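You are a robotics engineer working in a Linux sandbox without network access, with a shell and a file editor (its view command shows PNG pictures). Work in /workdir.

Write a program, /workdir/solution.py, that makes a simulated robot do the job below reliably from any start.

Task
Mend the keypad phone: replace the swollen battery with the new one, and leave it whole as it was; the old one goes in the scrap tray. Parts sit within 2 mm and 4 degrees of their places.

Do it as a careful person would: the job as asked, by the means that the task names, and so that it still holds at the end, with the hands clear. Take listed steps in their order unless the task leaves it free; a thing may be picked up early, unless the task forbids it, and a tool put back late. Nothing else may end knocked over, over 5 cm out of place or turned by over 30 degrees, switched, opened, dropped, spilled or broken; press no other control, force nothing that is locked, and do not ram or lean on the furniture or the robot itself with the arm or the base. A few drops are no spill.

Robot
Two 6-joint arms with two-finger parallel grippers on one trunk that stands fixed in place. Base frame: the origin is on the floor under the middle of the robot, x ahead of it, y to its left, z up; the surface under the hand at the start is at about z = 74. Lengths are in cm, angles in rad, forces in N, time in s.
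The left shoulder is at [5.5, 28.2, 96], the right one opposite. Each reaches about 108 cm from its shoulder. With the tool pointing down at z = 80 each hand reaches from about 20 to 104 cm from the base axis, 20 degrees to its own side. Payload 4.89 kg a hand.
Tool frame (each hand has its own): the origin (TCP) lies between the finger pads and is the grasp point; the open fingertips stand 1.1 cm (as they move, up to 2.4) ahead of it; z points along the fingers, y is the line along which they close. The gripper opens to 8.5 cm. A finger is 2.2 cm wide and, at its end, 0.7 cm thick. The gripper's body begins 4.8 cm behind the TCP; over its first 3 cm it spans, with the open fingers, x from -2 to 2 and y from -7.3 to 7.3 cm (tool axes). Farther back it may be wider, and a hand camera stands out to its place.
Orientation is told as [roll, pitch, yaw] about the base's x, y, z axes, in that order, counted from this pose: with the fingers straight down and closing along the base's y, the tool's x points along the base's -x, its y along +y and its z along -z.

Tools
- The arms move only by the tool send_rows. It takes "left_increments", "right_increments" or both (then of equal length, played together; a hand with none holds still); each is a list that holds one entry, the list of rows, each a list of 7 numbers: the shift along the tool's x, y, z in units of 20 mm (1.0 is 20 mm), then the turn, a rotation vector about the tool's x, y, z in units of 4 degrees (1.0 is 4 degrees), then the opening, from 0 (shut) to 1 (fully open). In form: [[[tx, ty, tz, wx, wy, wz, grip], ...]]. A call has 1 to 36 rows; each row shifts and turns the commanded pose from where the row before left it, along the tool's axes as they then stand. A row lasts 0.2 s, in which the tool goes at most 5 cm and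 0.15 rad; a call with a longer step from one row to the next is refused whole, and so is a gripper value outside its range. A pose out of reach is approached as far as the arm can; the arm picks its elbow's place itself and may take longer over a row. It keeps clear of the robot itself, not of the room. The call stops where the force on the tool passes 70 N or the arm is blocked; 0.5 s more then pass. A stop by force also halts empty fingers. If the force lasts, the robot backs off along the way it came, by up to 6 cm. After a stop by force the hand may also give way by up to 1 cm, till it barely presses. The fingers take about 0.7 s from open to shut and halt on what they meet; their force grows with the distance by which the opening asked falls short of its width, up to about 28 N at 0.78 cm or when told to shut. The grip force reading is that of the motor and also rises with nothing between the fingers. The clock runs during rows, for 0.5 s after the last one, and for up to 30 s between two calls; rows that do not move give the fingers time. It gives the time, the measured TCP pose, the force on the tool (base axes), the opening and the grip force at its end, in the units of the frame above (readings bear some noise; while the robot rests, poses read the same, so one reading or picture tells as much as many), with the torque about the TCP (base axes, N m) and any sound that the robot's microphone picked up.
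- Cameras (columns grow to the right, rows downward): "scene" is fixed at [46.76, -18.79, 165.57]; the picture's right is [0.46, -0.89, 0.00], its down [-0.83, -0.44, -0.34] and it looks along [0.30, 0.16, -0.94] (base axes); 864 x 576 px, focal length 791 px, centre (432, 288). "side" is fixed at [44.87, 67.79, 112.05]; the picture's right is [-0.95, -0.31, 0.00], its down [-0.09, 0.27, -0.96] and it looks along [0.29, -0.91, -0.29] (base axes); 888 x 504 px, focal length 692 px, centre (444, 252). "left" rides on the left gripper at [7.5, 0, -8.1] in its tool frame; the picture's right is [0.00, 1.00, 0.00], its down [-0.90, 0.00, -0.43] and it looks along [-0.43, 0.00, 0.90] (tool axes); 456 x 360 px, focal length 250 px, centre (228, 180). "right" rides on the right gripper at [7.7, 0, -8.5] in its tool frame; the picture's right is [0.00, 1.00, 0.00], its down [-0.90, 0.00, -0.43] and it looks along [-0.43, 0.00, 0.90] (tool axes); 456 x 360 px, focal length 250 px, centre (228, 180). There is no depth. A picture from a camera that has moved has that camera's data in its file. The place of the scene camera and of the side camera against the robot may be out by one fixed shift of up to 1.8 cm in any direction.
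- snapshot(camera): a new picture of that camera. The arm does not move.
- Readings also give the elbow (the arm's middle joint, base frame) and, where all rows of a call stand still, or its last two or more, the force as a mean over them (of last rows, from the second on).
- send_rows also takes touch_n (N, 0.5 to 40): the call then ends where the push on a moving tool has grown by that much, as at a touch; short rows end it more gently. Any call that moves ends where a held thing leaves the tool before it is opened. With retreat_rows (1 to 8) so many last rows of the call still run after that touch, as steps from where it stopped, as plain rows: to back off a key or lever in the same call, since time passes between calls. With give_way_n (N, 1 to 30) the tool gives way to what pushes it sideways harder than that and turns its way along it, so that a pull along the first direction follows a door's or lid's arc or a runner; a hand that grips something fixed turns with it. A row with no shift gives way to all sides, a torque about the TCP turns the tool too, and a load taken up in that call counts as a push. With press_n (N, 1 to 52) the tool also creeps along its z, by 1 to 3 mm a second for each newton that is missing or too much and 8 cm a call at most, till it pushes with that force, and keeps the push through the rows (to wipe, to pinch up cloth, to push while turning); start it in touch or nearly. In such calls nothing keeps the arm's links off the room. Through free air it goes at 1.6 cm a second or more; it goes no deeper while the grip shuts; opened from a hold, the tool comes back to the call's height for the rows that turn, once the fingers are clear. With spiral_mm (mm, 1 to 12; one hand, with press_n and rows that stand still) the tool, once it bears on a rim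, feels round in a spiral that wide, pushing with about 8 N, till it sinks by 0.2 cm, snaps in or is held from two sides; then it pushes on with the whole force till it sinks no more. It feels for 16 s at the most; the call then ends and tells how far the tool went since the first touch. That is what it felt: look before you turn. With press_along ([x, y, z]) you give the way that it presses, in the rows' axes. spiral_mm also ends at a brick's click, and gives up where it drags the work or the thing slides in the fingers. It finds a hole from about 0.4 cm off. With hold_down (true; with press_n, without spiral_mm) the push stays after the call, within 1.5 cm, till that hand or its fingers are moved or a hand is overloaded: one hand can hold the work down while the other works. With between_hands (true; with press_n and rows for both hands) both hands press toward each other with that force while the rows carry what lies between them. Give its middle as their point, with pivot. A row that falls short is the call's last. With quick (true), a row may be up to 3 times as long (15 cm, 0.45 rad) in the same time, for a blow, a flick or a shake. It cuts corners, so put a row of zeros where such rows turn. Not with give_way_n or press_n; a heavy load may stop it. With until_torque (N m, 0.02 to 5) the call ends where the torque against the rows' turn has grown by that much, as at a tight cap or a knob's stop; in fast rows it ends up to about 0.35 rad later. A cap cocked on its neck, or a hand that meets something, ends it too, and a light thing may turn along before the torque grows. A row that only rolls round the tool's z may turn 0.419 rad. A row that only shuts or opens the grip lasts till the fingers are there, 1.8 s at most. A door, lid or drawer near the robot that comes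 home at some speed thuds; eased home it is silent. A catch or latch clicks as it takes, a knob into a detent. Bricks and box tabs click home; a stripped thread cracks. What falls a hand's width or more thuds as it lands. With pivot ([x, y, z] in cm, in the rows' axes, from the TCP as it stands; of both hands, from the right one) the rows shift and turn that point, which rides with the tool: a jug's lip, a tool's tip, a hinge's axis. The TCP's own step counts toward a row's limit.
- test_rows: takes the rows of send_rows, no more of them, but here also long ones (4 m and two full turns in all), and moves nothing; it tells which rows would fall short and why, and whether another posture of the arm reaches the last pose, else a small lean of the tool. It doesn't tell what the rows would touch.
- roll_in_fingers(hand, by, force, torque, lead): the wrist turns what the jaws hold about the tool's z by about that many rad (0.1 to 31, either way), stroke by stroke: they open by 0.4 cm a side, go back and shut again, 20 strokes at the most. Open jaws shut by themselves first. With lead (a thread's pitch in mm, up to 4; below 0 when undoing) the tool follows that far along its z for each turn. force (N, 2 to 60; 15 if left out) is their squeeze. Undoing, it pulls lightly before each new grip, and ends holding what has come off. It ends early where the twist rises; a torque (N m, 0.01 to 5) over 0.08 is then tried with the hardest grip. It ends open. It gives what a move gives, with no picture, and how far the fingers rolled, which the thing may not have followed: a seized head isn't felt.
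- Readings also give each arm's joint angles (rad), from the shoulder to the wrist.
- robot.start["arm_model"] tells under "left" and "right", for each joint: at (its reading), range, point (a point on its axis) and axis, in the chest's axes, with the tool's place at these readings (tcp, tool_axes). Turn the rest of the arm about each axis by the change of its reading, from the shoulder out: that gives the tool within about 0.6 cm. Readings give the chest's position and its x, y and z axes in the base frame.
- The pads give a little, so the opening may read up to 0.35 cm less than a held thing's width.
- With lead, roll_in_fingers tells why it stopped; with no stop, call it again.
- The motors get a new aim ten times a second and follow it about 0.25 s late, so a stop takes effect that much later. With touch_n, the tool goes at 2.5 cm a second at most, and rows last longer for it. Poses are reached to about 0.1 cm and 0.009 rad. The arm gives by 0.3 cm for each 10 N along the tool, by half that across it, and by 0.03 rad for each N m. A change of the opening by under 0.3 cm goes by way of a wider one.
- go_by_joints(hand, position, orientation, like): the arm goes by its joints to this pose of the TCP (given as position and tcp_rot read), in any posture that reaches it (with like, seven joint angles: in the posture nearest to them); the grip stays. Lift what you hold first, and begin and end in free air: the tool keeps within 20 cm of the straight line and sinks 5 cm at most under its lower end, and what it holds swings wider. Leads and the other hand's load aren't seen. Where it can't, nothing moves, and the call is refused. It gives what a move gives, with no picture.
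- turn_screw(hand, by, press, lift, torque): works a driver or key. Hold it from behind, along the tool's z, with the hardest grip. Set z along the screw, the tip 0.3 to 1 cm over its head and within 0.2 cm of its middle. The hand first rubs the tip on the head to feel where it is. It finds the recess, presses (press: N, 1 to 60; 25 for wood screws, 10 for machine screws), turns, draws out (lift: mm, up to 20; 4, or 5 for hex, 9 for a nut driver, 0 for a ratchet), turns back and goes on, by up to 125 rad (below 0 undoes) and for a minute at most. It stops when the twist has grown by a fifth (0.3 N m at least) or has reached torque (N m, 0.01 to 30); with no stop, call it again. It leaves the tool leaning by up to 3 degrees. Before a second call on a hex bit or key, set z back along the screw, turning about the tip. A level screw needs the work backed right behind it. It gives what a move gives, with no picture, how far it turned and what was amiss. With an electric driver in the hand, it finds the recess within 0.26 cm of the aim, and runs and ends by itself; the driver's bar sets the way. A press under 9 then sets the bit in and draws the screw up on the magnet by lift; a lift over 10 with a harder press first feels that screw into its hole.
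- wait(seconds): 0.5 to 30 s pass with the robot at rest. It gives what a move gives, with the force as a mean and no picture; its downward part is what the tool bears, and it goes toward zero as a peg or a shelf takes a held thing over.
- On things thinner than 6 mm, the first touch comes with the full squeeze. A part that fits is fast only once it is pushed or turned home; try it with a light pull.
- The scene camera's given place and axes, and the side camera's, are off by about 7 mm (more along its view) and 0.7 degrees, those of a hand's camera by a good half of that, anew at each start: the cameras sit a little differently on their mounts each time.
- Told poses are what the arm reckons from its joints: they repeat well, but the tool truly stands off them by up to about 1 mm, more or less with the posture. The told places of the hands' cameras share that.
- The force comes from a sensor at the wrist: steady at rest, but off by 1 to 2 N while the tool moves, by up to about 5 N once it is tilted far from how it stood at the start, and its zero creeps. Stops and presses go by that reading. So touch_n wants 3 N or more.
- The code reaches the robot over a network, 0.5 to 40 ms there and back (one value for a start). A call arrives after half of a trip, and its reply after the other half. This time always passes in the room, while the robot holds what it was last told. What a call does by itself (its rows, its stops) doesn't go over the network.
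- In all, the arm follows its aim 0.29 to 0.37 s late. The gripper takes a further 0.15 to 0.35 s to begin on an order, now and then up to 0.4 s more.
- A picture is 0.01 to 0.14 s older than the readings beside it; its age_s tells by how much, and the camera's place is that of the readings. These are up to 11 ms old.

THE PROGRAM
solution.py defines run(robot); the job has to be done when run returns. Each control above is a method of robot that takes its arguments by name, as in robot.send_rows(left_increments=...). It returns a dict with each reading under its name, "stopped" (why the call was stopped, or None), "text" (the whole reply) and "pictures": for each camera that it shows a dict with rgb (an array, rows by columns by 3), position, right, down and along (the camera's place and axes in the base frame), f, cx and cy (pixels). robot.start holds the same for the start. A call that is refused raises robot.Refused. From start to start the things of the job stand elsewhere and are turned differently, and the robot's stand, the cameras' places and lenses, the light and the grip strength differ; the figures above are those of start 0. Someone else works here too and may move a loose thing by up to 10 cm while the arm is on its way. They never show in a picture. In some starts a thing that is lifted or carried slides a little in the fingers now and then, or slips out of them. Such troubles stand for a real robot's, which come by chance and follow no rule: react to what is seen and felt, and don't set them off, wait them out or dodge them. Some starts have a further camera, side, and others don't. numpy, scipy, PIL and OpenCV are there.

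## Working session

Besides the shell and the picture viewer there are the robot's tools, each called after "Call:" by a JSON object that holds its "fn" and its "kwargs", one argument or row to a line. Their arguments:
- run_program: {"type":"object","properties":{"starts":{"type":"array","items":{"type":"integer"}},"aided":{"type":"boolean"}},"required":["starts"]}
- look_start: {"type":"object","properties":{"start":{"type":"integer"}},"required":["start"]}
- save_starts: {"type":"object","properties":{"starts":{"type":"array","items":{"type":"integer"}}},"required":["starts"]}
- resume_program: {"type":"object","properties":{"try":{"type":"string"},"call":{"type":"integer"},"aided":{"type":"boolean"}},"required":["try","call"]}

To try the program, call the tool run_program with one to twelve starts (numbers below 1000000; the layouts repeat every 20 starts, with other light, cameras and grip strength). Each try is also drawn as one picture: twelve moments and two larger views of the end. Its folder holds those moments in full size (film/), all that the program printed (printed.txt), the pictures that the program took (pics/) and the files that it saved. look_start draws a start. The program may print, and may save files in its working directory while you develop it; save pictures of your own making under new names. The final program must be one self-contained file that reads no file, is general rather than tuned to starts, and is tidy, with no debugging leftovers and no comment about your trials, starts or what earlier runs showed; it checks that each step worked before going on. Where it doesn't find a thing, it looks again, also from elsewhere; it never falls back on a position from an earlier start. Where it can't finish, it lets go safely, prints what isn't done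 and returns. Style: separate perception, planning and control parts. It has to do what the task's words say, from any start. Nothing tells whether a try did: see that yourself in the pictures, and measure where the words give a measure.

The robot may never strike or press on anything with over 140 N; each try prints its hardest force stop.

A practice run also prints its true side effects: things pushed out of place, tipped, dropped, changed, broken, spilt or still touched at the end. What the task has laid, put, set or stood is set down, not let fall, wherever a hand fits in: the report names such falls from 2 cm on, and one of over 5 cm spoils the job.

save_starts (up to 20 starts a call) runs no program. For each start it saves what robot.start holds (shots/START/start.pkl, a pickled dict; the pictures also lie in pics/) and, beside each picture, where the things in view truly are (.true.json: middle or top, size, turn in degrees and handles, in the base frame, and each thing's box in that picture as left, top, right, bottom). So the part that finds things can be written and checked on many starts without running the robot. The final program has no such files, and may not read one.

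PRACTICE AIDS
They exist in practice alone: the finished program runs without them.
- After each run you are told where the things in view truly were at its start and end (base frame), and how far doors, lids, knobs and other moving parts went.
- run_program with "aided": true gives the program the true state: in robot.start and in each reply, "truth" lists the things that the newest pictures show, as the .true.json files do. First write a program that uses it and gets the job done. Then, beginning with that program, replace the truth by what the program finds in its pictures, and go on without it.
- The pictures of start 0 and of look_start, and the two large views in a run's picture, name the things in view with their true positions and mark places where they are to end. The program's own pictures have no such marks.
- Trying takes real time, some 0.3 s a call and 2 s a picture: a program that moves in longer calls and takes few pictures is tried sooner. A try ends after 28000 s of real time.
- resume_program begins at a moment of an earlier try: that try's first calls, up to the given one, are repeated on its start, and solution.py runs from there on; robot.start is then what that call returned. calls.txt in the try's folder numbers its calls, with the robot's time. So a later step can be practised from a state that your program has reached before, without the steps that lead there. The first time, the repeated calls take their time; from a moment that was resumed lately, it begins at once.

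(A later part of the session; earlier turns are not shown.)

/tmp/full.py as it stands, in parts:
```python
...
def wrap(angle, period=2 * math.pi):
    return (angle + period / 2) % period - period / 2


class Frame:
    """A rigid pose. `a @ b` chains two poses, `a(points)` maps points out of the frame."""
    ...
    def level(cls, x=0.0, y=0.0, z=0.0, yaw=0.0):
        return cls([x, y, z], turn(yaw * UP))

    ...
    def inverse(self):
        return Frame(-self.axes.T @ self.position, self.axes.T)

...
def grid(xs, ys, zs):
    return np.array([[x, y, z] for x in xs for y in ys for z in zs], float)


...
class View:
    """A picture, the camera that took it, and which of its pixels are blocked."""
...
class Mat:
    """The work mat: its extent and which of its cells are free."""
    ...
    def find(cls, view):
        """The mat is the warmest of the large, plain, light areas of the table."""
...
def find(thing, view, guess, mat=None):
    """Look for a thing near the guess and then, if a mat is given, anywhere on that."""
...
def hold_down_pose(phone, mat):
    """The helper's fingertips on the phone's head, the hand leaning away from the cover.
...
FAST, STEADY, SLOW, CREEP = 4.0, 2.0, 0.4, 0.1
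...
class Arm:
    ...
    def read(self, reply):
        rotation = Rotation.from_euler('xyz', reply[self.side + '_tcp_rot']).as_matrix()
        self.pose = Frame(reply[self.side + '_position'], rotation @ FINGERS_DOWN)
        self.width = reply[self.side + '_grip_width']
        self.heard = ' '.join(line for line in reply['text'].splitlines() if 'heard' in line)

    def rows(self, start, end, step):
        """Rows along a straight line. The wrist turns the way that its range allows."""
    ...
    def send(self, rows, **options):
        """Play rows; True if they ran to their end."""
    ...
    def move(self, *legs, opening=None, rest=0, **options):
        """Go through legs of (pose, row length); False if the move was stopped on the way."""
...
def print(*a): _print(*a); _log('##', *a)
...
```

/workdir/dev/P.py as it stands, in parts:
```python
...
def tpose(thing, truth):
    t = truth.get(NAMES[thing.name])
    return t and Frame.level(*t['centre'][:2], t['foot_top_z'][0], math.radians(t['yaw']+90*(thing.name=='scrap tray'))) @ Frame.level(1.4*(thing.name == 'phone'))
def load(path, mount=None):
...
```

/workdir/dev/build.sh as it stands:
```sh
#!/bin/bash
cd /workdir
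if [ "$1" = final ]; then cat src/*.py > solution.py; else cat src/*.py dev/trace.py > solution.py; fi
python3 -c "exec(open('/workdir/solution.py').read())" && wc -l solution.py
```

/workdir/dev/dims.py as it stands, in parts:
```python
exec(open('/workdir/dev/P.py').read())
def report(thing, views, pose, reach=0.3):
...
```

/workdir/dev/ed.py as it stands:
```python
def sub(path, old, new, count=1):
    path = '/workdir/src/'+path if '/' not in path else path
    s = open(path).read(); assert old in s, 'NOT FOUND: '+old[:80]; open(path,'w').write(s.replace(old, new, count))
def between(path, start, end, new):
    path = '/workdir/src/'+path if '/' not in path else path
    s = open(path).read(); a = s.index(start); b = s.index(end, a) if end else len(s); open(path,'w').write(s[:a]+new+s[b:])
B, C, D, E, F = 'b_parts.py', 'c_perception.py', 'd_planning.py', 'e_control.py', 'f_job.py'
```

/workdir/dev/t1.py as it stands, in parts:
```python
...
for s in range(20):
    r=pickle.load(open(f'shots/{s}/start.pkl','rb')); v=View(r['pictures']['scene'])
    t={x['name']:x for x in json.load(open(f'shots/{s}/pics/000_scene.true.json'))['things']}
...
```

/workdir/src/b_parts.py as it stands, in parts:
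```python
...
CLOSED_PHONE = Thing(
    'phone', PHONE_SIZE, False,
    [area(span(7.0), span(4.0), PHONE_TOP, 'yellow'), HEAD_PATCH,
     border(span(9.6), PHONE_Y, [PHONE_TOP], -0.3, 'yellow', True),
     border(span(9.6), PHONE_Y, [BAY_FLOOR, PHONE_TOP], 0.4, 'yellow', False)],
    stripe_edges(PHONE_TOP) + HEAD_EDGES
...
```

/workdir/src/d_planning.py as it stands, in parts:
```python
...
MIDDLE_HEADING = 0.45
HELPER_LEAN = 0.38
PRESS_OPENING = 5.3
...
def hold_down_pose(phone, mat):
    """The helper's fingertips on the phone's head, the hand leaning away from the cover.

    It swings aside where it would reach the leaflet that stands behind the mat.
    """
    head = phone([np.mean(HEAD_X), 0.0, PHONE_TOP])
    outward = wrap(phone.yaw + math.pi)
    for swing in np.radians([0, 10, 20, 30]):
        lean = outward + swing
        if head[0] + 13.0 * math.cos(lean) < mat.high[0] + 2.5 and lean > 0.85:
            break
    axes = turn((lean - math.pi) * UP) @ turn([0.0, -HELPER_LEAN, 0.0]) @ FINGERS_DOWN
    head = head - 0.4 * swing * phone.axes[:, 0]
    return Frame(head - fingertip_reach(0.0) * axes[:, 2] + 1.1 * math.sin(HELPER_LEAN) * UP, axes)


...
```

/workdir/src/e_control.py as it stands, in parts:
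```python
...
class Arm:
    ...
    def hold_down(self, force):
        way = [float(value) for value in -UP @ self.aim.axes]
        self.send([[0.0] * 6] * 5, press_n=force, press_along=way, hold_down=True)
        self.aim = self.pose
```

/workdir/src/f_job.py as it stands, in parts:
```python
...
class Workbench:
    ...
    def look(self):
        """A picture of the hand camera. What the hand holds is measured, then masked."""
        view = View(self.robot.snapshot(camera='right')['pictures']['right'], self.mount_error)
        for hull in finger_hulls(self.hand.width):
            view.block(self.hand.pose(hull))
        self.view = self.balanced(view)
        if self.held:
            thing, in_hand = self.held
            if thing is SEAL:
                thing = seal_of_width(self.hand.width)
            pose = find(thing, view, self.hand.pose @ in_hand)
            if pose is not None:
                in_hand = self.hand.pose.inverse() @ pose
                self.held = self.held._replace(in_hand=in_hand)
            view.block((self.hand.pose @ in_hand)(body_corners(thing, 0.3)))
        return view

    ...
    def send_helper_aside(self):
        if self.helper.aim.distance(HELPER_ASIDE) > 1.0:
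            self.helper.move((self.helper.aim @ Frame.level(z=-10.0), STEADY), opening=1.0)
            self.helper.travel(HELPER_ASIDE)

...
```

```bash
cd /workdir && sed -n 18,62p runs/036_start0/log.txt
```

```text
   11 [20.0] r n=18  p=[70.58 -7.23 84.97] F=[ 0.2 -0.7 -0.5] w=8.53 gf=0.2 
   12 snap right
   13 [22.5] r n=9  p=[70.34 -8.21 82.02] F=[0.  0.2 0.3] w=8.53 gf=0.1 
   14 snap right
      CAL 1.0 [-0.09 -0.07  0.02 -0.41  0.66 -0.23] [69.9  -9.11 74.03] -107.29442668115307
take_cover_off
   15 [25.5] r n=11  p=[69.89 -9.13 81.05] F=[0.2 0.2 0.4] w=8.53 gf=0.1 
   16 snap right
      find phone: [69.92 -9.13 74.03] yaw -107.3 tilt 0.0  ERR [ 0.02 -0.07  0.03] -0.3 true tilt 0 q=[1.0]
pull back cover
   17 [29.5] l n=16  p=[73.06  1.19 87.97] F=[ 1.4  1.3 -1.4] w=0.25 gf=0.1 
   18 [31.1] l n=5  p=[72.02 -2.25 79.45] F=[ 1.9  1.1 -0.8] w=0.25 gf=0.1 
   19 snap right
      find phone: [69.92 -9.15 74.03] yaw -107.3 tilt 0.0  ERR [ 0.03 -0.07  0.03] -0.3 true tilt 0 q=[0.98]
   20 [34.1] l n=14 touch_n p=[72.   -2.35 78.66] F=[ 1.7  1.1 -1. ] w=0.25 gf=0.1 stopped in row 12 TOUCH
take back cover
   21 [35.7] r n=11 touch_n p=[69.95 -9.15 80.23] F=[ 0.2 -0.5 -0.5] w=7.06 gf=0.1 stopped in row 5 the force on the tool changed by as much as was asked (hand on the other arm); the commanded pose now lies on the row's line, as far along as the tool got
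## Trying again: a finger met something beside the back cover.
let_go
   22 [37.3] l n=5  p=[73.05  1.17 88.03] F=[ 1.8  1.4 -1.7] w=1.04 gf=0.1 
   23 [41.1] l n=16  p=[ 44.94  51.92 102.03] F=[ 0.  -0.1 -0.2] w=1.04 gf=0.0 
   24 [42.0] r n=1  p=[69.93 -9.15 81.07] F=[ 0.  -0.2 -0.4] w=7.06 gf=0.1 
take_cover_off
   25 [43.6] r n=2  p=[69.94 -9.15 81.08] F=[-0.2 -0.2 -0.4] w=8.53 gf=0.0 
   26 snap right
      find phone: [69.92 -9.14 74.03] yaw -107.3 tilt 0.0  ERR [ 0.02 -0.07  0.03] -0.3 true tilt 0 q=[1.0]
pull back cover
   27 [47.5] l n=16  p=[73.2   1.23 87.9 ] F=[ 1.5  1.3 -1.2] w=0.29 gf=0.1 
   28 [49.1] l n=5  p=[72.11 -2.25 79.39] F=[ 2.2  1.6 -1.8] w=0.29 gf=0.0 
   29 snap right
      find phone: [69.93 -9.16 74.03] yaw -107.3 tilt 0.0  ERR [ 0.04 -0.05  0.03] -0.3 true tilt 0 q=[0.98]
   30 [52.0] l n=14 touch_n p=[72.1  -2.28 78.68] F=[ 1.3  1.4 -0.8] w=0.29 gf=0.1 stopped in row 11 TOUCH
take back cover
   31 [54.9] r n=11 touch_n p=[69.93 -9.15 77.37] F=[ 0.1 -0.1 -0.1] w=7.06 gf=0.1 
   32 [56.9] r n=1  p=[69.94 -9.16 77.4 ] F=[-0.8 -0.6  2.8] w=5.4 gf=27.9 
   33 [59.1] l n=5 press_n,press_along,hold_down p=[72.15 -2.25 78.65] F=[-2.1  3.4 18.5] w=0.0 gf=5.2 
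   34 [61.8] r n=10  p=[69.92 -9.2  78.92] F=[-0.1 -0.5 -0.7] w=5.4 gf=27.8 heard: pop
   35 [63.4] l n=5  p=[73.21  1.18 86.8 ] F=[ 1.5  0.8 -1.3] w=1.01 gf=0.1 
## Trying again: the left arm fell short of a pose.
let_go
   36 [65.0] l n=5  p=[74.31  4.77 96.1 ] F=[ 1.7  0.7 -1.3] w=1.01 gf=0.0 
   37 [68.7] l n=15  p=[ 45.13  52.11 102.01] F=[-0.4 -0.1 -0.5] w=1.01 gf=0.1 
   38 [70.3] r n=11 touch_n p=[69.92 -9.14 77.42] F=[-0.1 -0.4  0.6] w=5.4 gf=28.1 heard: snap | stopped in row 6 TOUCH
   39 [71.6] r n=1  p=[69.92 -9.14 77.42] F=[-0.2 -0.1 -0.1] w=6.98 gf=0.0 
   40 [72.6] r n=2  p=[69.94 -9.15 81.01] F=[ 0.1 -0.1 -0.9] w=6.98 gf=0.0 
```

```bash
cd /workdir && ls runs/036_start0/film runs/036_start0/pics; grep -n "other arm" runs/036_start0/log.txt | cut -c1-120; python3 - <<'EOF'
import pickle
r=pickle.load(open('shots/0/start.pkl','rb'))
import json
for k,v in r['arm_model'].items():
    print(k, json.dumps(v, default=lambda o: o.tolist())[:1500])
EOF
```

```text
runs/036_start0/film:
00_0s.png
01_8s.png
02_25s.png
03_37s.png
04_49s.png
05_69s.png
06_80s.png
07_97s.png
08_109s.png
09_126s.png
10_154s.png
11_164s.png

runs/036_start0/pics:
000_left.json
000_left.png
000_right.json
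000_right.png
000_scene.json
000_scene.png
000_side.json
000_side.png
002_scene.json
002_scene.png
004_right.json
004_right.png
010_right.json
010_right.png
012_right.json
012_right.png
015_right.json
015_right.png
017_right.json
017_right.png
020_right.json
020_right.png
024_right.json
024_right.png
033_right.json
033_right.png
037_right.json
037_right.png
054_right.json
054_right.png
058_right.json
058_right.png
067_right.json
067_right.png
071_right.json
071_right.png
080_right.json
080_right.png
084_right.json
084_right.png
092_right.json
092_right.png
096_right.json
096_right.png
104_right.json
104_right.png
107_right.json
107_right.png
34:   21 [35.7] r n=11 touch_n p=[69.95 -9.15 80.23] F=[ 0.2 -0.5 -0.5] w=7.06 gf=0.1 stopped in row 5 the force on the 
74:   47 [84.0] r n=11 touch_n p=[69.93 -9.2  80.11] F=[ 0.1 -0.1  0. ] w=6.98 gf=0.0 stopped in row 6 the force on the 
91:   57 [101.2] r n=11 touch_n p=[69.82 -9.12 80.07] F=[ 0.5 -0.9 -0.2] w=7.06 gf=0.1 stopped in row 6 the force on the
108:   67 [120.9] r n=11 touch_n p=[69.88 -9.15 80.06] F=[ 0.  -0.6 -0.1] w=7.06 gf=0.1 stopped in row 6 the force on th
125:   77 [138.6] r n=11 touch_n p=[69.9  -9.09 80.31] F=[-0.1 -0.4 -0.3] w=7.06 gf=0.0 stopped in row 5 the force on th
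142:   87 [156.1] r n=11 touch_n p=[69.88 -9.15 80.06] F=[ 0.1 -0.6 -0.4] w=7.06 gf=0.0 stopped in row 6 the force on th
left {"at": [0.03438, 0.33004, 0.0, 1.50727, 1.83748, 1.57062, 0.03508], "range": [[-2.96706, 2.96706], [-1.65806, 1.95477], [0.0, 0.0], [0.03491, 2.86234], [-1.15192, 4.76475], [-2.96706, 2.96706], [-3.05433, 3.05433]], "point": [[6.0, 42.0, 0.0], [5.53, 28.21, 0.0], [5.53, 28.21, 0.0], [19.74, 40.83, 40.21], [57.54, 39.53, 29.88], [57.1, 26.83, 29.88], [67.1, 26.49, 19.88]], "axis": [[0.0, 0.0, -1.0], [0.0344, 0.9994, 0.0], [0.0, 0.0, 0.0], [0.0344, 0.9994, 0.0], [-0.0344, -0.9994, 0.0], [0.9994, -0.0344, 0.0001], [-0.0001, 0.0001, 1.0]], "slides": [false, false, false, false, false, false, false], "tcp": [67.1, 26.49, 5.68], "tool_axes": [[-1.0, -0.0006, -0.0001], [-0.0006, 1.0, -0.0001], [0.0001, -0.0001, -1.0]]}
right {"at": [-0.09041, 0.29688, 0.0, 1.40953, 1.70623, 1.57149, -0.08971], "range": [[-2.96706, 2.96706], [-1.65806, 1.95477], [0.0, 0.0], [0.03491, 2.86234], [-1.15192, 4.76475], [-2.96706, 2.96706], [-3.05433, 3.05433]], "point": [[6.0, -42.0, 0.0], [7.25, -28.26, 0.0], [7.25, -28.26, 0.0], [18.44, -42.42, 40.64], [57.13, -45.93, 35.35], [58.27, -33.28, 35.35], [68.23, -34.19, 25.35]], "axis": [[0.0, 0.0, 1.0], [0.0902, 0.9959, 0.0], [0.0, 0.0, 0.0], [0.0902, 0.9959, 0.0], [-0.0902, -0.9959, 0.0], [-0.9959, 0.0902, 0.0001], [-0.0001, -0.0007, -1.0]], "slides": [false, false, false, false, false, false, false], "tcp": [68.23, -34.2, 11.14], "tool_axes": [[-1.0, 0.0007, 0.0001], [0.0007, 1.0, -0.0007], [-0.0001, -0.0007, -1.0]]}
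```

View /workdir/runs/036_start0/film.png

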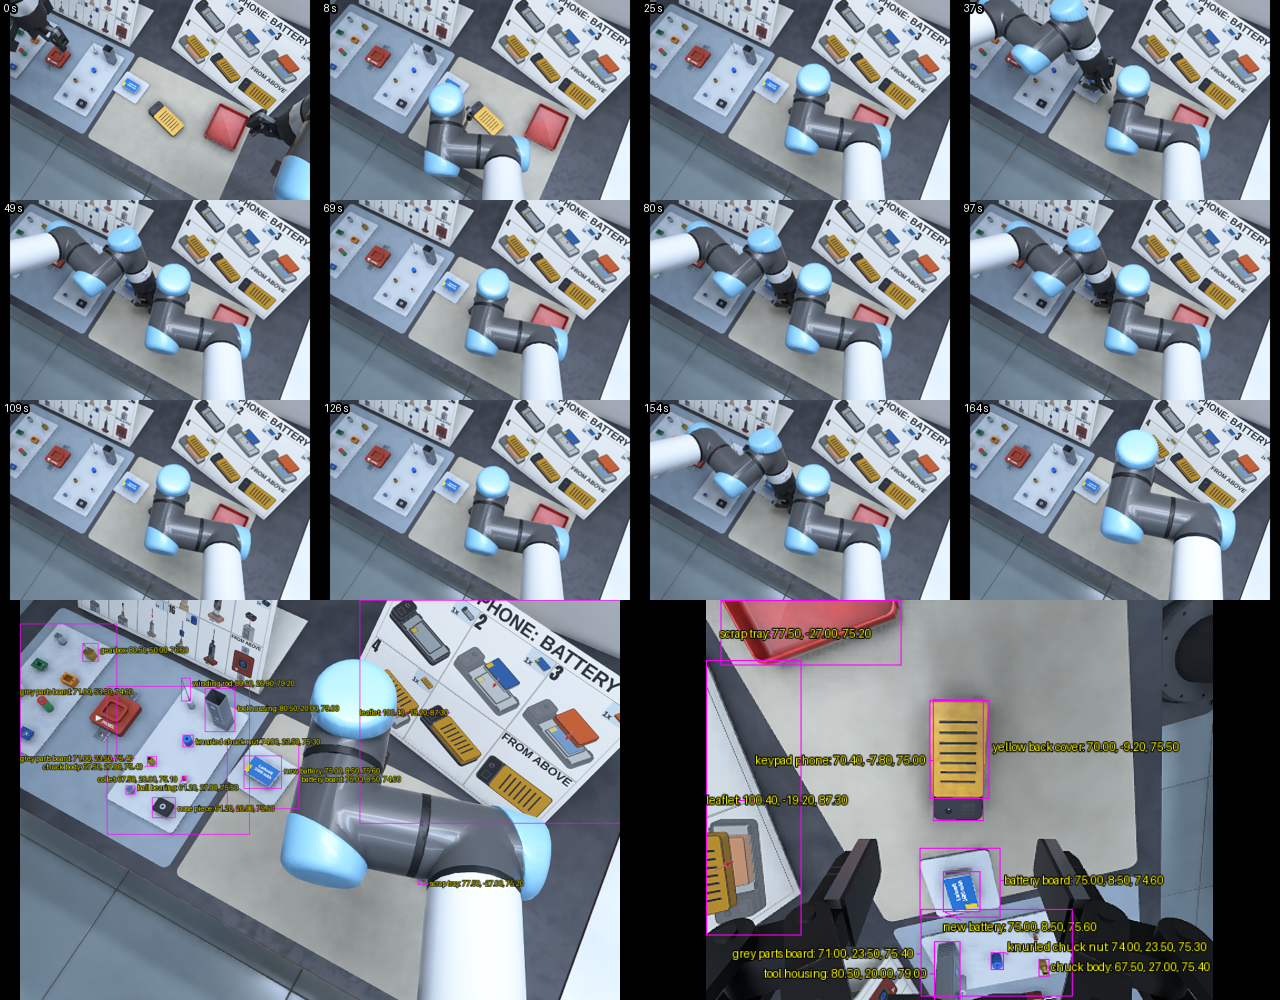

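```bash
cd /workdir && python3 - <<'EOF'
exec(open('/workdir/dev/ed.py').read())
sub(D,"HELPER_LEAN = 0.38","HELPER_LEAN = 0.5")
sub(E,'''        self.send([[0.0] * 6] * 5, press_n=force, press_along=way, hold_down=True)
        self.aim = self.pose
''','''        self.send([[0.0] * 6] * 5, press_n=force, press_along=way, hold_down=True)

    def back_off(self, distance, opening):
        """Draw the hand back along its fingers, out of any push that it keeps up."""
        self.opening = opening
        self.send(self.rows(self.aim, self.aim @ Frame.level(z=-distance), STEADY) + [[0.0] * 6])
        self.aim = self.pose
''')
sub(F,"self.helper.move((self.helper.aim @ Frame.level(z=-10.0), STEADY), opening=1.0)","self.helper.back_off(10.0, 1.0)")
EOF
ls shots/0 shots/0/pics; cat > /tmp/a.py <<'EOF'
exec(open('/workdir/dev/P.py').read())
for s in range(20):
    r = pickle.load(open(f'shots/{s}/start.pkl','rb')); mat = Mat.find(View(r['pictures']['scene']))
    T = []
    for f in glob.glob(f'shots/{s}/pics/*.true.json'):
        j = json.load(open(f)); T += j['things'] if isinstance(j, dict) else j
    tr = {x['name']: x for x in T}
    ph = tpose(CLOSED_PHONE, tr); h = hold_down_pose(ph, mat)
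    cam = h(grid((5.5,9.5),(-3,3),(-10,-6)))
    out = []
    seen=set()
    for x in T:
        if 'centre' not in x or (x['name'], tuple(x['centre'])) in seen: continue
        seen.add((x['name'], tuple(x['centre'])))
        P = Frame.level(*x['centre'], math.radians(x['yaw']))
        if x['name']=='leaflet':
            if abs(x['centre'][1]-ph.position[1])<45: out.append(f"leaf c={x['centre']} yaw {x['yaw']} size {x['size']} d={np.abs(P.inverse()(cam))[:,1].min():.1f}")
            continue
        d = (np.abs(P.inverse()(cam))-np.array(x['size'])/2).max(1).min()
        if d < 4 and 'phone' not in x['name'] and 'cover' not in x['name']: out.append(f"{x['name']} {d:.1f}")
    print(s, ph.position[:2].round(0), round(math.degrees(ph.yaw)), 'lean', round(math.degrees(wrap(h.yaw-ph.yaw+math.pi))), 'mat', mat.low[:2], mat.high[:2], 'cam', cam.max(0).round(0), cam[:,2].min().round(1), out)
EOF
python3 /tmp/a.py
```

```text
shots/0:
pics
start.pkl

shots/0/pics:
000_left.json
000_left.png
000_left.true.json
000_right.json
000_right.png
000_right.true.json
000_scene.json
000_scene.png
000_scene.true.json
000_side.json
000_side.png
000_side.true.json
0 [70. -9.] -107 lean 0 mat [ 53.   -34.75] [87.5 11.5] cam [79. 11. 85.] 79.4 ['new battery 3.5']
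1 [65. -9.] -67 lean 0 mat [ 47.   -30.25] [81.25 16.5 ] cam [62. 11. 85.] 79.4 ['new battery 3.5']
2 [73.  2.] -120 lean 0 mat [ 53.25 -19.25] [87.25 26.75] cam [86. 21. 85.] 79.4 ['new battery 3.5']
3 [68. -5.] -117 lean 0 mat [ 48.  -28.5] [82.5 18. ] cam [80. 14. 85.] 79.4 []
4 [ 80. -12.] -79 lean 0 mat [ 54.25 -35.5 ] [89.25 11.5 ] cam [80.  9. 85.] 79.4 ['new battery 3.5', 'leaf c=[102.6, -15.2, 87.3] yaw -88.0 size [42.0, 19.3, 26.5] d=21.7']
5 [73. -7.] -81 lean 0 mat [ 52.5 -29. ] [86.75 17.25] cam [73. 14. 85.] 79.4 []
6 [62. -3.] -145 lean 20 mat [ 39.   -23.75] [73.25 22.75] cam [78. 14. 85.] 79.4 ['leaf c=[84.6, 2.8, 87.3] yaw -79.0 size [42.0, 19.3, 26.5] d=5.3']
7 [71.  4.] -113 lean 0 mat [ 53.5 -20.5] [88.5 26.5] cam [81. 24. 85.] 79.4 ['new battery 3.5']
8 [72. 11.] -62 lean 0 mat [ 49.25 -11.75] [83.25 33.75] cam [67. 30. 85.] 79.4 ['new battery 3.5']
9 [65. 13.] -88 lean 0 mat [ 53.25 -13.25] [87.75 33.25] cam [68. 33. 85.] 79.4 ['leaf c=[102.6, 4.2, 87.3] yaw -99.0 size [42.0, 19.3, 26.5] d=38.4']
10 [ 62. -11.] -110 lean 0 mat [ 36.75 -34.5 ] [71.25 12.25] cam [72. 10. 85.] 79.4 ['leaf c=[84.7, -16.5, 87.3] yaw -101.0 size [42.0, 19.3, 26.5] d=17.3']
11 [60. 12.] -78 lean 0 mat [ 44.25 -14.75] [78.5  31.75] cam [59. 32. 85.] 79.4 []
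12 [ 72. -10.] -101 lean 0 mat [ 41.5 -27. ] [75.75 19.75] cam [79. 11. 85.] 79.4 ['leaf c=[92.0, -3.9, 87.3] yaw -96.0 size [42.0, 19.3, 26.5] d=14.1']
13 [76. -2.] -98 lean 0 mat [ 54.25 -23.5 ] [89.   23.25] cam [82. 19. 85.] 79.4 ['leaf c=[97.3, -6.9, 87.3] yaw -85.0 size [42.0, 19.3, 26.5] d=13.4']
14 [77.  2.] -126 lean 0 mat [ 53.5 -17.5] [87.75 28.75] cam [91. 20. 85.] 79.4 []
15 [ 57. -10.] -159 lean 30 mat [ 36.5  -27.75] [71.25 18.75] cam [74.  5. 85.] 79.4 ['leaf c=[87.6, -10.4, 87.3] yaw -91.0 size [42.0, 19.3, 26.5] d=13.6']
16 [66.  2.] -104 lean 0 mat [ 52.5  -28.75] [87. 18.] cam [74. 23. 85.] 79.4 ['grey parts board 2.6', 'leaf c=[98.4, 43.5, 87.3] yaw -90.0 size [42.0, 19.3, 26.5] d=24.5']
17 [47. 13.] -91 lean 0 mat [ 38. -26.] [73.  21.5] cam [51. 34. 85.] 79.4 ['grey parts board 2.6', 'nose piece 3.3', 'leaf c=[85.8, -6.5, 87.3] yaw -76.0 size [42.0, 19.3, 26.5] d=24.2', 'leaf c=[83.4, 48.5, 87.3] yaw -90.0 size [42.0, 19.3, 26.5] d=32.6']
18 [67.  0.] -109 lean 0 mat [ 47.  -22.5] [81.25 23.75] cam [77. 21. 85.] 79.4 ['new battery 3.7']
19 [ 65. -11.] -141 lean 10 mat [ 43.5 -35. ] [77.5  10.75] cam [81.  6. 85.] 79.4 ['leaf c=[90.1, -18.2, 87.3] yaw -77.0 size [42.0, 19.3, 26.5] d=4.3']
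```

```bash
cd /workdir && python3 - <<'EOF'
exec(open('/workdir/dev/ed.py').read())
sub(D,'''    for swing in np.radians([0, 10, 20, 30]):
        lean = outward + swing
        if head[0] + 13.0 * math.cos(lean) < mat.high[0] + 2.5 and lean > 0.85:
            break
''','''    for swing in np.radians([0, 10, 20, 30, 40]):
        lean = outward + swing
        camera_x = head[0] + 14.3 * math.cos(lean) + 3.0 * abs(math.sin(lean))
        if camera_x < mat.high[0] + 3.0 and lean > 0.85:
            break
''')
EOF
dev/build.sh
```

```text
1259 solution.py
```

Call:
{"fn": "run_program", "kwargs": {
  "starts": [0],
  "aided": true
}}

```text
start 0: the program ran to its end; ended at 212 s after 123 calls; force stops 0; side effects: none; picture: runs/037_start0/film.png
truly, at the start (base frame, cm): keypad phone middle [70.4, -7.8, 75.0], turned -107.0 degrees; new battery middle [75.0, 8.5, 75.6], turned -95.0 degrees; yellow back cover middle [70.0, -9.2, 75.5], turned -107.0 degrees; scrap top [77.5, -27.0, 74.4], turned -90.0 degrees; winding rod middle [80.6, 26.9, 79.2], turned -90.0 degrees; chuck body middle [67.5, 27.0, 75.4], turned -90.0 degrees; ball bearing middle [61.2, 27.0, 75.5], turned -90.0 degrees; tool housing middle [80.5, 20.0, 79.0], turned -90.0 degrees; collet middle [67.5, 20.0, 75.1], turned -90.0 degrees; knurled chuck nut middle [74.0, 23.5, 75.3], turned -90.0 degrees; nose piece middle [61.2, 20.0, 75.6], turned -90.0 degrees; grey parts board middle [71.0, 23.5, 75.4], turned -90.0 degrees; battery board middle [75.0, 8.5, 74.6], turned -95.0 degrees; scrap tray middle [77.5, -27.0, 75.2], turned -90.0 degrees; gearbox middle [80.5, 50.0, 76.6], turned -90.0 degrees; leaflet middle [98.4, 38.5, 87.3], turned -90.0 degrees
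truly, at the end (base frame, cm): keypad phone middle [78.5, -9.4, 75.0], turned -113.0 degrees; new battery middle [77.9, -10.7, 75.3], turned -113.0 degrees; yellow back cover middle [78.0, -10.7, 75.5], turned -113.0 degrees; swollen battery middle [77.4, -27.0, 74.7], turned 90.0 degrees; scrap top [77.5, -27.0, 74.4], turned -90.0 degrees; scrap tray middle [77.5, -27.0, 75.2], turned -90.0 degrees; leaflet middle [100.4, -19.2, 87.3], turned -104.0 degrees; battery board middle [75.0, 8.5, 74.6], turned -95.0 degrees; tool housing middle [80.5, 20.0, 79.0], turned -90.0 degrees; collet middle [67.5, 20.0, 75.1], turned -90.0 degrees; grey parts board middle [71.0, 53.5, 74.6], turned -90.0 degrees; knurled chuck nut middle [74.0, 23.5, 75.3], turned -90.0 degrees; nose piece middle [61.2, 20.0, 75.6], turned -90.0 degrees; ball bearing middle [61.2, 27.0, 75.5], turned -90.0 degrees; grey parts board middle [71.0, 23.5, 75.4], turned -90.0 degrees; winding rod middle [80.6, 26.9, 79.2], turned -90.0 degrees
The phone has its new battery and is closed; the old one is in the scrap tray.
```

```bash
cd /workdir && sed -n '25,$p' runs/037_start0/log.txt | cut -c1-170
```

```text
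   16 snap right
      find phone: [69.92 -9.12 74.03] yaw -107.4 tilt 0.0  ERR [ 0.   -0.07  0.03] -0.4 true tilt 0 q=[1.0]
pull back cover
   17 [29.6] l n=16  p=[73.59  2.49 87.62] F=[ 2.1  1.5 -1.6] w=0.25 gf=0.1 
   18 [31.3] l n=5  p=[72.11 -2.08 79.53] F=[ 2.4  1.4 -1.4] w=0.25 gf=0.1 
   19 snap right
      find phone: [69.92 -9.14 74.03] yaw -107.4 tilt 0.0  ERR [ 0.02 -0.06  0.03] -0.4 true tilt 0 q=[1.0]
   20 [34.0] l n=15 touch_n p=[72.13 -2.08 78.67] F=[ 2.2  1.1 -0.7] w=0.25 gf=0.1 stopped in row 11 TOUCH
take back cover
   21 [36.9] r n=11 touch_n p=[69.94 -9.13 77.29] F=[ 0.1 -0.7 -0.3] w=6.98 gf=0.0 
   22 [38.9] r n=1  p=[69.95 -9.14 77.31] F=[-0.2 -0.1 -0.4] w=5.4 gf=28.1 
   23 [40.6] l n=5 press_n,press_along,hold_down p=[72.14 -2.07 78.65] F=[-4.2  3.2 20.1] w=0.25 gf=5.3 
   24 [43.2] r n=10  p=[69.92 -9.21 78.87] F=[-0.3  0.1 -0.9] w=5.4 gf=27.4 heard: pop
   25 [45.0] l n=6  p=[73.55  2.59 86.35] F=[ 2.2  1.2 -1.4] w=1.01 gf=0.1 
   26 [48.8] l n=16  p=[ 45.16  52.08 101.98] F=[ 0.3 -0.1 -0.8] w=1.01 gf=0.0 
lower
   27 [51.1] r n=8  p=[61.09 -2.25 79.21] F=[ 0.3 -0.8 -0.4] w=5.4 gf=27.5 
   28 [54.6] r n=17 touch_n p=[61.09 -2.26 76.31] F=[-0.3 -0.2  1.1] w=5.4 gf=27.6 stopped in row 15 TOUCH
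   -> lower -1.2046108722074678e-05 
   29 [56.0] r n=1  p=[61.09 -2.26 76.31] F=[-0.2 -0.6  0.5] w=6.98 gf=0.0 
   30 [57.3] r n=3  p=[61.09 -2.28 81.01] F=[-0.1  0.1 -0.6] w=6.98 gf=0.2 
take_cover_off
   31 [58.3] r n=2  p=[61.09 -2.28 81.02] F=[-0.1 -0.5 -0.3] w=8.53 gf=0.1 
   32 snap right
      find back cover: [61.03 -2.21 74.03] yaw -107.5 tilt 0.0  ERR [-0.07 -0.09  0.03] +0.5 true tilt 0 q=[1.0]
free_old_battery
   33 [59.8] r n=4  p=[69.89 -9.17 81.01] F=[-0.5 -0.4  0.3] w=8.53 gf=0.1 
   34 snap right
      find seal: [69.89 -9.13 75.03] yaw -107.7 tilt 0.0  ERR [-0.04 -0.13  0.03] +0.3 true tilt 0 q=[1.0]
      find phone: [69.85 -9.22 73.98] yaw -107.7 tilt 1.2  ERR [ 0.12 -0.08 -0.02] +0.3 true tilt 0 q=[0.83, 1.0, 0.79]
pull seal
   35 [63.8] l n=16  p=[73.8   2.48 87.62] F=[ 2.   1.2 -1.4] w=0.22 gf=0.2 
   36 [65.6] l n=5  p=[72.22 -2.19 79.52] F=[ 2.   1.6 -1. ] w=0.22 gf=0.1 
   37 snap right
      find phone: [69.89 -9.1  73.98] yaw -107.5 tilt 0.0  ERR [-0.   -0.09 -0.02] +0.5 true tilt 0 q=[0.99]
   38 [68.7] l n=14 touch_n p=[72.22 -2.15 78.65] F=[ 1.8  2.3 -0.4] w=0.22 gf=0.1 stopped in row 13 TOUCH
take seal
   39 [71.3] r n=10 touch_n p=[69.81 -9.05 77.44] F=[ 0.1 -0.3  0.3] w=5.51 gf=0.1 
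   40 [73.2] r n=1  p=[69.8  -9.13 77.58] F=[-1.6 -0.8  4.2] w=3.85 gf=26.7 heard: pop
   41 [74.8] l n=5 press_n,press_along,hold_down p=[72.25 -2.18 78.65] F=[-0.7  0.8  7.9] w=0.0 gf=3.3 
   42 [77.4] r n=10  p=[69.85 -9.09 78.96] F=[ 0.1 -0.6 -0.9] w=3.71 gf=26.4 
   43 [79.2] l n=6  p=[73.74  2.42 86.8 ] F=[ 2.3  1.3 -1.6] w=1.01 gf=0.0 
   44 [83.1] l n=16  p=[ 44.67  51.84 101.92] F=[ 0.  -0.1 -0.7] w=1.01 gf=0.0 
   45 [86.5] r n=14  p=[66.37 -1.65 79.5 ] F=[ 0.3 -0.5 -0.2] w=3.85 gf=28.6 
   46 snap right
      find seal: [65.96 -1.54 77.03] yaw 162.7 tilt 3.9  ERR [ 0.47 -0.02  0.23] -0.3 true tilt 0 q=[0.67, 1.0, 0.64]
      find back cover: [60.99 -2.24 74.03] yaw -107.3 tilt 0.0  ERR [-0.02 -0.12  0.03] +0.7 true tilt 0 q=[1.0]
lower
   47 [88.1] r n=4  p=[62.24 -0.26 79.63] F=[ 0.4 -0.4 -0.6] w=3.85 gf=27.9 
   48 [90.2] r n=15 touch_n p=[62.29 -0.29 78.02] F=[-0.3 -0.6  0.6] w=3.74 gf=26.3 stopped in row 8 TOUCH
   -> lower 0.5078546320292219 
   49 [91.8] r n=1  p=[62.22 -0.21 78.01] F=[ 0.2 -0.7 -0.2] w=8.53 gf=0.0 
   50 [92.9] r n=2  p=[62.2  -0.23 81.02] F=[ 0.3 -0.5 -0.9] w=8.53 gf=0.0 
free_old_battery
   51 [96.1] r n=13  p=[61.65 -0.09 81.09] F=[-0.1 -0.4 -0.1] w=8.53 gf=0.0 
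   52 snap right
      find seal: [62.   -0.11 75.08] yaw 162.2 tilt 0.0  ERR [ 0.13 -0.05  0.08] +0.2 true tilt 0 q=[1.0]
      find old battery: None q=[0.0, 0.0, 0.0, 0.0]
      find back cover: [61.05 -2.23 74.03] yaw -107.5 tilt 0.0  ERR [-0.06 -0.07  0.03] +0.5 true tilt 0 q=[1.0]
slide_seal_off
   53 [99.7] r n=14 touch_n p=[61.7  -0.06 76.15] F=[-0.1 -0.4 -0.2] w=7.52 gf=0.0 
   54 [101.0] r n=1  p=[61.7  -0.06 76.15] F=[ 0.  -0.1 -0.3] w=6.16 gf=0.5 
   55 [102.4] r n=4  p=[60.41 -4.34 76.16] F=[-0.4 -0.9  0.8] w=6.16 gf=0.1 
   56 [103.6] r n=1  p=[60.37 -4.28 76.08] F=[ 0.1 -0.5 -0.2] w=7.56 gf=0.2 
   57 [104.8] r n=3  p=[60.39 -4.23 81.01] F=[-0.1 -0.8 -0.6] w=7.56 gf=0.2 
free_old_battery
   58 [106.5] r n=2  p=[60.39 -4.22 81.01] F=[ 0.2 -0.7 -0.1] w=8.53 gf=0.0 
   59 snap right
      find seal: [60.3  -4.29 75.08] yaw 162.2 tilt 0.0  ERR [ 0.03 -0.11  0.08] +0.2 true tilt 0 q=[0.92]
      find old battery: [61.52 -0.06 75.08] yaw 163.8 tilt 0.0  ERR [ 0.09 -0.01  0.08] +0.8 true tilt 0 q=[1.0]
scrap_old_battery
   60 [107.8] r n=3  p=[61.54 -0.08 81.  ] F=[ 0.1 -0.3  0. ] w=8.53 gf=0.2 
   61 snap right
      find old battery: [61.5  -0.08 75.08] yaw 163.5 tilt 0.0  ERR [0.1  0.01 0.08] +0.5 true tilt 0 q=[1.0]
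take old battery
   62 [110.7] r n=11 touch_n p=[61.48 -0.11 77.11] F=[-0.2  0.   0.4] w=6.62 gf=0.1 
   63 [112.6] r n=1  p=[61.48 -0.11 77.13] F=[-0.1 -0.6  0.2] w=5.62 gf=27.6 
   64 [117.2] r n=20  p=[ 79.39 -27.6   78.89] F=[-0.2 -0.3 -0.5] w=5.62 gf=27.3 
   65 snap right
      find old battery: None q=[0.0, 0.0]
      find scrap tray: [ 77.4  -26.97  74.03] yaw 0.2 tilt 0.0  ERR [-0.03 -0.1   0.03] +0.2 true tilt 0 q=[0.5, 1.0, 1.0]
lower
   66 [118.6] r n=3  p=[ 77.32 -26.97  78.99] F=[ 0.2 -0.3 -0.4] w=5.62 gf=27.8 
   67 [121.7] r n=16 touch_n p=[ 77.34 -26.95  76.52] F=[-0.2 -0.4  0.8] w=5.62 gf=27.1 stopped in row 13 TOUCH
   -> lower 0.03992413333787681 
   68 [123.1] r n=1  p=[ 77.35 -26.96  76.52] F=[-0.2 -0.4  0.4] w=6.59 gf=0.0 
   69 [124.4] r n=3  p=[ 77.35 -27.01  80.95] F=[-0.1 -0.4  0. ] w=6.59 gf=0.1 
scrap_old_battery
   70 [126.0] r n=2  p=[ 77.37 -26.98  81.06] F=[ 0.4 -0.3 -0.6] w=8.53 gf=0.0 
   71 snap right
      find old battery: [ 77.29 -26.97  74.43] yaw 90.7 tilt 0.0  ERR [0.03 0.11 0.03] +0.7 true tilt 0 q=[1.0]
      find scrap tray: [ 77.51 -26.98  74.03] yaw 0.1 tilt 0.0  ERR [-0.02  0.01  0.03] +0.1 true tilt 0 q=[1.0]
fit new battery
   72 [129.1] r n=12  p=[74.98  8.2  81.03] F=[-0.2 -0.7  0. ] w=8.53 gf=0.2 
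   73 snap right
      find new battery: [74.95  8.55 75.33] yaw -94.8 tilt 0.0  ERR [-0.04 -0.06  0.03] +0.2 true tilt 0 q=[0.9]
take new battery
   74 [131.6] r n=9 touch_n p=[75.06  8.53 77.92] F=[ 0.  -1.   0.3] w=5.0 gf=0.0 
   75 [133.5] r n=1  p=[75.05  8.54 77.95] F=[ 0.  -0.6  0.9] w=3.6 gf=27.6 
insert new battery
   76 [136.3] r n=11  p=[71.28 -4.98 79.57] F=[ 0.1 -0.5 -0.6] w=3.6 gf=27.8 
   77 snap right
      find new battery: [71.23 -5.   76.94] yaw -107.2 tilt 0.0  ERR [ 0.02 -0.07  0.04] -0.2 true tilt 1 q=[0.88]
      find phone: [80.64 -1.05 74.32] yaw 69.8 tilt 5.0  ERR [-9.93 -1.29  0.32] -177.2 true tilt 0 q=[0.46, 0.84, 0.71]
   78 [142.2] r n=25  p=[79.33 -5.34 79.54] F=[ 0.  -0.3 -0.2] w=3.6 gf=27.5 
   79 snap right
      find new battery: [79.28 -5.28 76.92] yaw 70.1 tilt 0.0  ERR [-0.03  0.12  0.02] +0.1 true tilt 1 q=[0.88]
      find phone: None q=[0.0, 0.0]
search phone
   80 [146.0] r n=15  p=[80.73 -1.12 94.05] F=[-0.1 -0.5 -0.6] w=3.6 gf=27.5 
   81 snap right
      find new battery: [80.63 -1.09 91.43] yaw -179.9 tilt 0.0  ERR [ 0.07 -0.01  0.03] +0.1 true tilt 0 q=[0.88]
      find phone: [ 77.77 -10.56  74.32] yaw -113.1 tilt 0.0  ERR [-0.05 -0.22  0.32] -0.1 true tilt 0 q=[0.29, 0.3, 0.91]
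   82 [148.9] r n=10  p=[79.61 -6.51 79.54] F=[-0.4  0.1  0. ] w=3.6 gf=28.0 
   83 snap right
      find new battery: [79.57 -6.51 76.92] yaw -113.3 tilt 0.0  ERR [-0.07 -0.06  0.12] -0.3 true tilt 1 q=[0.88]
      find phone: [ 77.87 -10.65  74.01] yaw -112.8 tilt 0.0  ERR [-0.01 -0.09  0.01] +0.2 true tilt 0 q=[0.56, 1.0, 1.0]
lower
   84 [150.5] r n=4  p=[ 77.96 -10.7   79.55] F=[-0.4 -0.1 -0.3] w=3.6 gf=28.4 
   85 [153.6] r n=17 touch_n p=[ 77.96 -10.7   77.74] F=[-0.4 -0.3  0.5] w=3.6 gf=28.2 stopped in row 13 TOUCH
   -> lower 0.109471145254048 
   86 [155.5] r n=6  p=[79.51 -6.61 79.6 ] F=[-0.2 -0.9 -0.5] w=3.6 gf=27.5 
   87 snap right
      find new battery: [79.47 -6.63 76.98] yaw -112.8 tilt 0.0  ERR [-0.06 -0.05  0.08] +0.2 true tilt 1 q=[0.88]
      find phone: [ 77.91 -10.67  74.01] yaw -112.7 tilt 0.0  ERR [ 0.   -0.05  0.01] +0.3 true tilt 0 q=[1.0]
lower
   88 [157.0] r n=4  p=[ 77.9  -10.69  79.55] F=[-0.1 -0.4 -0.2] w=3.6 gf=27.7 
   89 [160.6] r n=17 touch_n p=[ 77.91 -10.67  77.69] F=[ 0.1 -0.1  1.4] w=3.6 gf=27.8 stopped in row 15 TOUCH
   -> lower 0.0594754010562184 
   90 [161.8] r n=1  p=[ 77.91 -10.68  77.69] F=[0.  0.  0.5] w=5.0 gf=0.1 
   91 [162.8] r n=2  p=[ 77.92 -10.68  80.95] F=[ 0.  -0.5 -0.7] w=5.0 gf=0.0 
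fit new battery
   92 [163.8] r n=2  p=[ 77.91 -10.66  80.99] F=[ 0.1 -0.6 -0.3] w=8.5 gf=0.0 
   93 snap right
      find new battery: [ 77.83 -10.67  75.01] yaw -112.7 tilt 0.0  ERR [ 0.   -0.08  0.01] +0.3 true tilt 0 q=[0.93]
      find phone: [ 77.81 -10.8   74.01] yaw -112.8 tilt 0.0  ERR [ 0.16 -0.09  0.01] +0.2 true tilt 0 q=[0.85]
fit seal
   94 [167.0] r n=12  p=[60.29 -4.29 80.99] F=[ 0.5 -0.7 -0.1] w=8.5 gf=0.0 
   95 snap right
      find seal: [60.23 -4.33 75.08] yaw 162.6 tilt 0.0  ERR [ 0.08 -0.04  0.08] +0.6 true tilt 0 q=[1.0]
take seal
   96 [169.7] r n=10 touch_n p=[60.24 -4.33 77.71] F=[ 0.  -0.3  0.2] w=5.47 gf=0.0 
   97 [171.7] r n=1  p=[60.24 -4.32 77.73] F=[-0.1 -0.1  0.6] w=2.09 gf=27.7 
insert seal
   98 [175.2] r n=14  p=[79.48 -6.81 79.61] F=[-0.1 -0.2 -0.1] w=2.09 gf=28.2 
   99 snap right
      find seal: [79.42 -6.73 76.96] yaw -111.9 tilt 0.0  ERR [ 0.06 -0.07  0.06] +1.1 true tilt 0 q=[1.0]
      find phone: [ 77.86 -10.68  74.01] yaw -112.8 tilt 0.0  ERR [ 0.03 -0.09  0.01] +0.2 true tilt 0 q=[1.0]
lower
   100 [176.7] r n=4  p=[ 77.86 -10.75  79.57] F=[ 0.4 -0.4  0. ] w=2.09 gf=28.0 
   101 [178.9] r n=17 touch_n p=[ 77.93 -10.79  78.33] F=[-0.1 -0.3  1.1] w=2.09 gf=27.3 stopped in row 8 TOUCH
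   -> lower 0.6690113192658345 
   102 [180.6] r n=1  p=[ 77.93 -10.8   78.33] F=[-0.3 -0.4  0.5] w=8.53 gf=0.1 
   103 [181.6] r n=2  p=[ 77.93 -10.82  81.  ] F=[-0.1 -0.3 -0.3] w=8.53 gf=0.1 
fit seal
   104 [182.6] r n=2  p=[ 77.91 -10.72  80.99] F=[ 0.1 -0.8 -0.9] w=8.53 gf=0.1 
   105 snap right
      find seal: [ 77.86 -10.72  75.27] yaw -112.9 tilt 0.0  ERR [ 0.07 -0.13  0.17] +0.1 true tilt 0 q=[0.72, 0.96, 1.0]
      find phone: [ 77.81 -10.77  74.01] yaw -112.8 tilt 0.0  ERR [ 0.13 -0.1   0.01] +0.2 true tilt 0 q=[0.89]
press_home seal
   106 [183.8] r n=2  p=[75.07 -9.55 81.04] F=[-0.1 -0.8 -0.2] w=5.33 gf=0.0 
   107 [187.8] r n=18 touch_n p=[75.08 -9.55 77.93] F=[ 0.2 -0.7  1. ] w=5.33 gf=0.2 heard: snap | stopped in row 18 TOUCH
   108 [189.2] r n=4  p=[75.05 -9.56 80.96] F=[ 0.3 -0.4 -0.1] w=5.33 gf=0.1 
   -> press_home True 
fit seal
   109 [190.3] r n=2  p=[ 77.83 -10.74  80.99] F=[-0.2 -0.4  0. ] w=8.53 gf=0.0 
   110 snap right
      find seal: [ 77.82 -10.73  75.27] yaw -113.0 tilt 0.0  ERR [ 0.06 -0.06  0.27] +0.0 true tilt 0 q=[0.99]
      find phone: [ 77.81 -10.73  74.04] yaw -112.8 tilt 1.1  ERR [ 0.09 -0.11  0.04] +0.2 true tilt 0 q=[0.82, 0.99, 0.82]
fit back cover
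   111 [192.2] r n=6  p=[61.04 -2.19 81.09] F=[ 0.  -0.4 -0.6] w=8.53 gf=0.0 
   112 snap right
      find back cover: [60.76 -2.17 74.03] yaw -106.6 tilt 0.0  ERR [-0.01 -0.04  0.03] +0.4 true tilt 0 q=[1.0]
take back cover
   113 [195.6] r n=13 touch_n p=[60.8  -2.23 76.31] F=[ 0.1 -0.7  0.6] w=7.06 gf=0.0 
   114 [197.6] r n=1  p=[60.81 -2.23 76.31] F=[ 0.1 -0.3  0.8] w=5.4 gf=27.9 
insert back cover
   115 [201.1] r n=14  p=[79.48 -6.83 79.11] F=[-0.2 -0.2  0. ] w=5.4 gf=28.0 
   116 snap right
      find back cover: [79.44 -6.79 76.83] yaw -112.5 tilt 0.0  ERR [ 0.01 -0.06  0.03] +0.5 true tilt 0 q=[1.0]
      find phone: [ 77.87 -10.66  74.04] yaw -112.9 tilt 0.0  ERR [ 0.01 -0.08  0.04] +0.1 true tilt 0 q=[1.0]
lower
   117 [202.6] r n=4  p=[ 77.91 -10.71  79.25] F=[ 0.8 -0.2  0. ] w=5.4 gf=27.4 
   118 [206.8] r n=20 touch_n p=[ 77.93 -10.72  77.32] F=[0.4 0.3 0.5] w=5.4 gf=27.7 heard: snap | stopped in row 18 TOUCH
   -> lower -0.00478792347807655 
   119 [208.0] r n=1  p=[ 77.93 -10.72  77.32] F=[ 0.3 -0.1  0.1] w=6.98 gf=0.0 
   120 [209.0] r n=2  p=[ 77.92 -10.73  81.  ] F=[-0.3 -0.5 -0.4] w=6.98 gf=0.1 
fit back cover
   121 [210.0] r n=2  p=[ 77.88 -10.63  81.  ] F=[ 0.1 -0.7 -0.4] w=8.53 gf=0.1 
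   122 snap right
      find back cover: [ 77.88 -10.67  75.04] yaw -113.0 tilt 0.0  ERR [ 0.01 -0.12  0.04] -0.0 true tilt 0 q=[1.0]
      find phone: [ 77.83 -10.71  74.04] yaw -113.2 tilt 0.0  ERR [ 0.07 -0.11  0.04] -0.2 true tilt 0 q=[1.0]
## The phone has its new battery and is closed; the old one is in the scrap tray.
let_go
   123 [211.8] r n=5  p=[ 77.87 -10.64  94.02] F=[ 0.1  0.  -0.2] w=8.53 gf=0.1 
```

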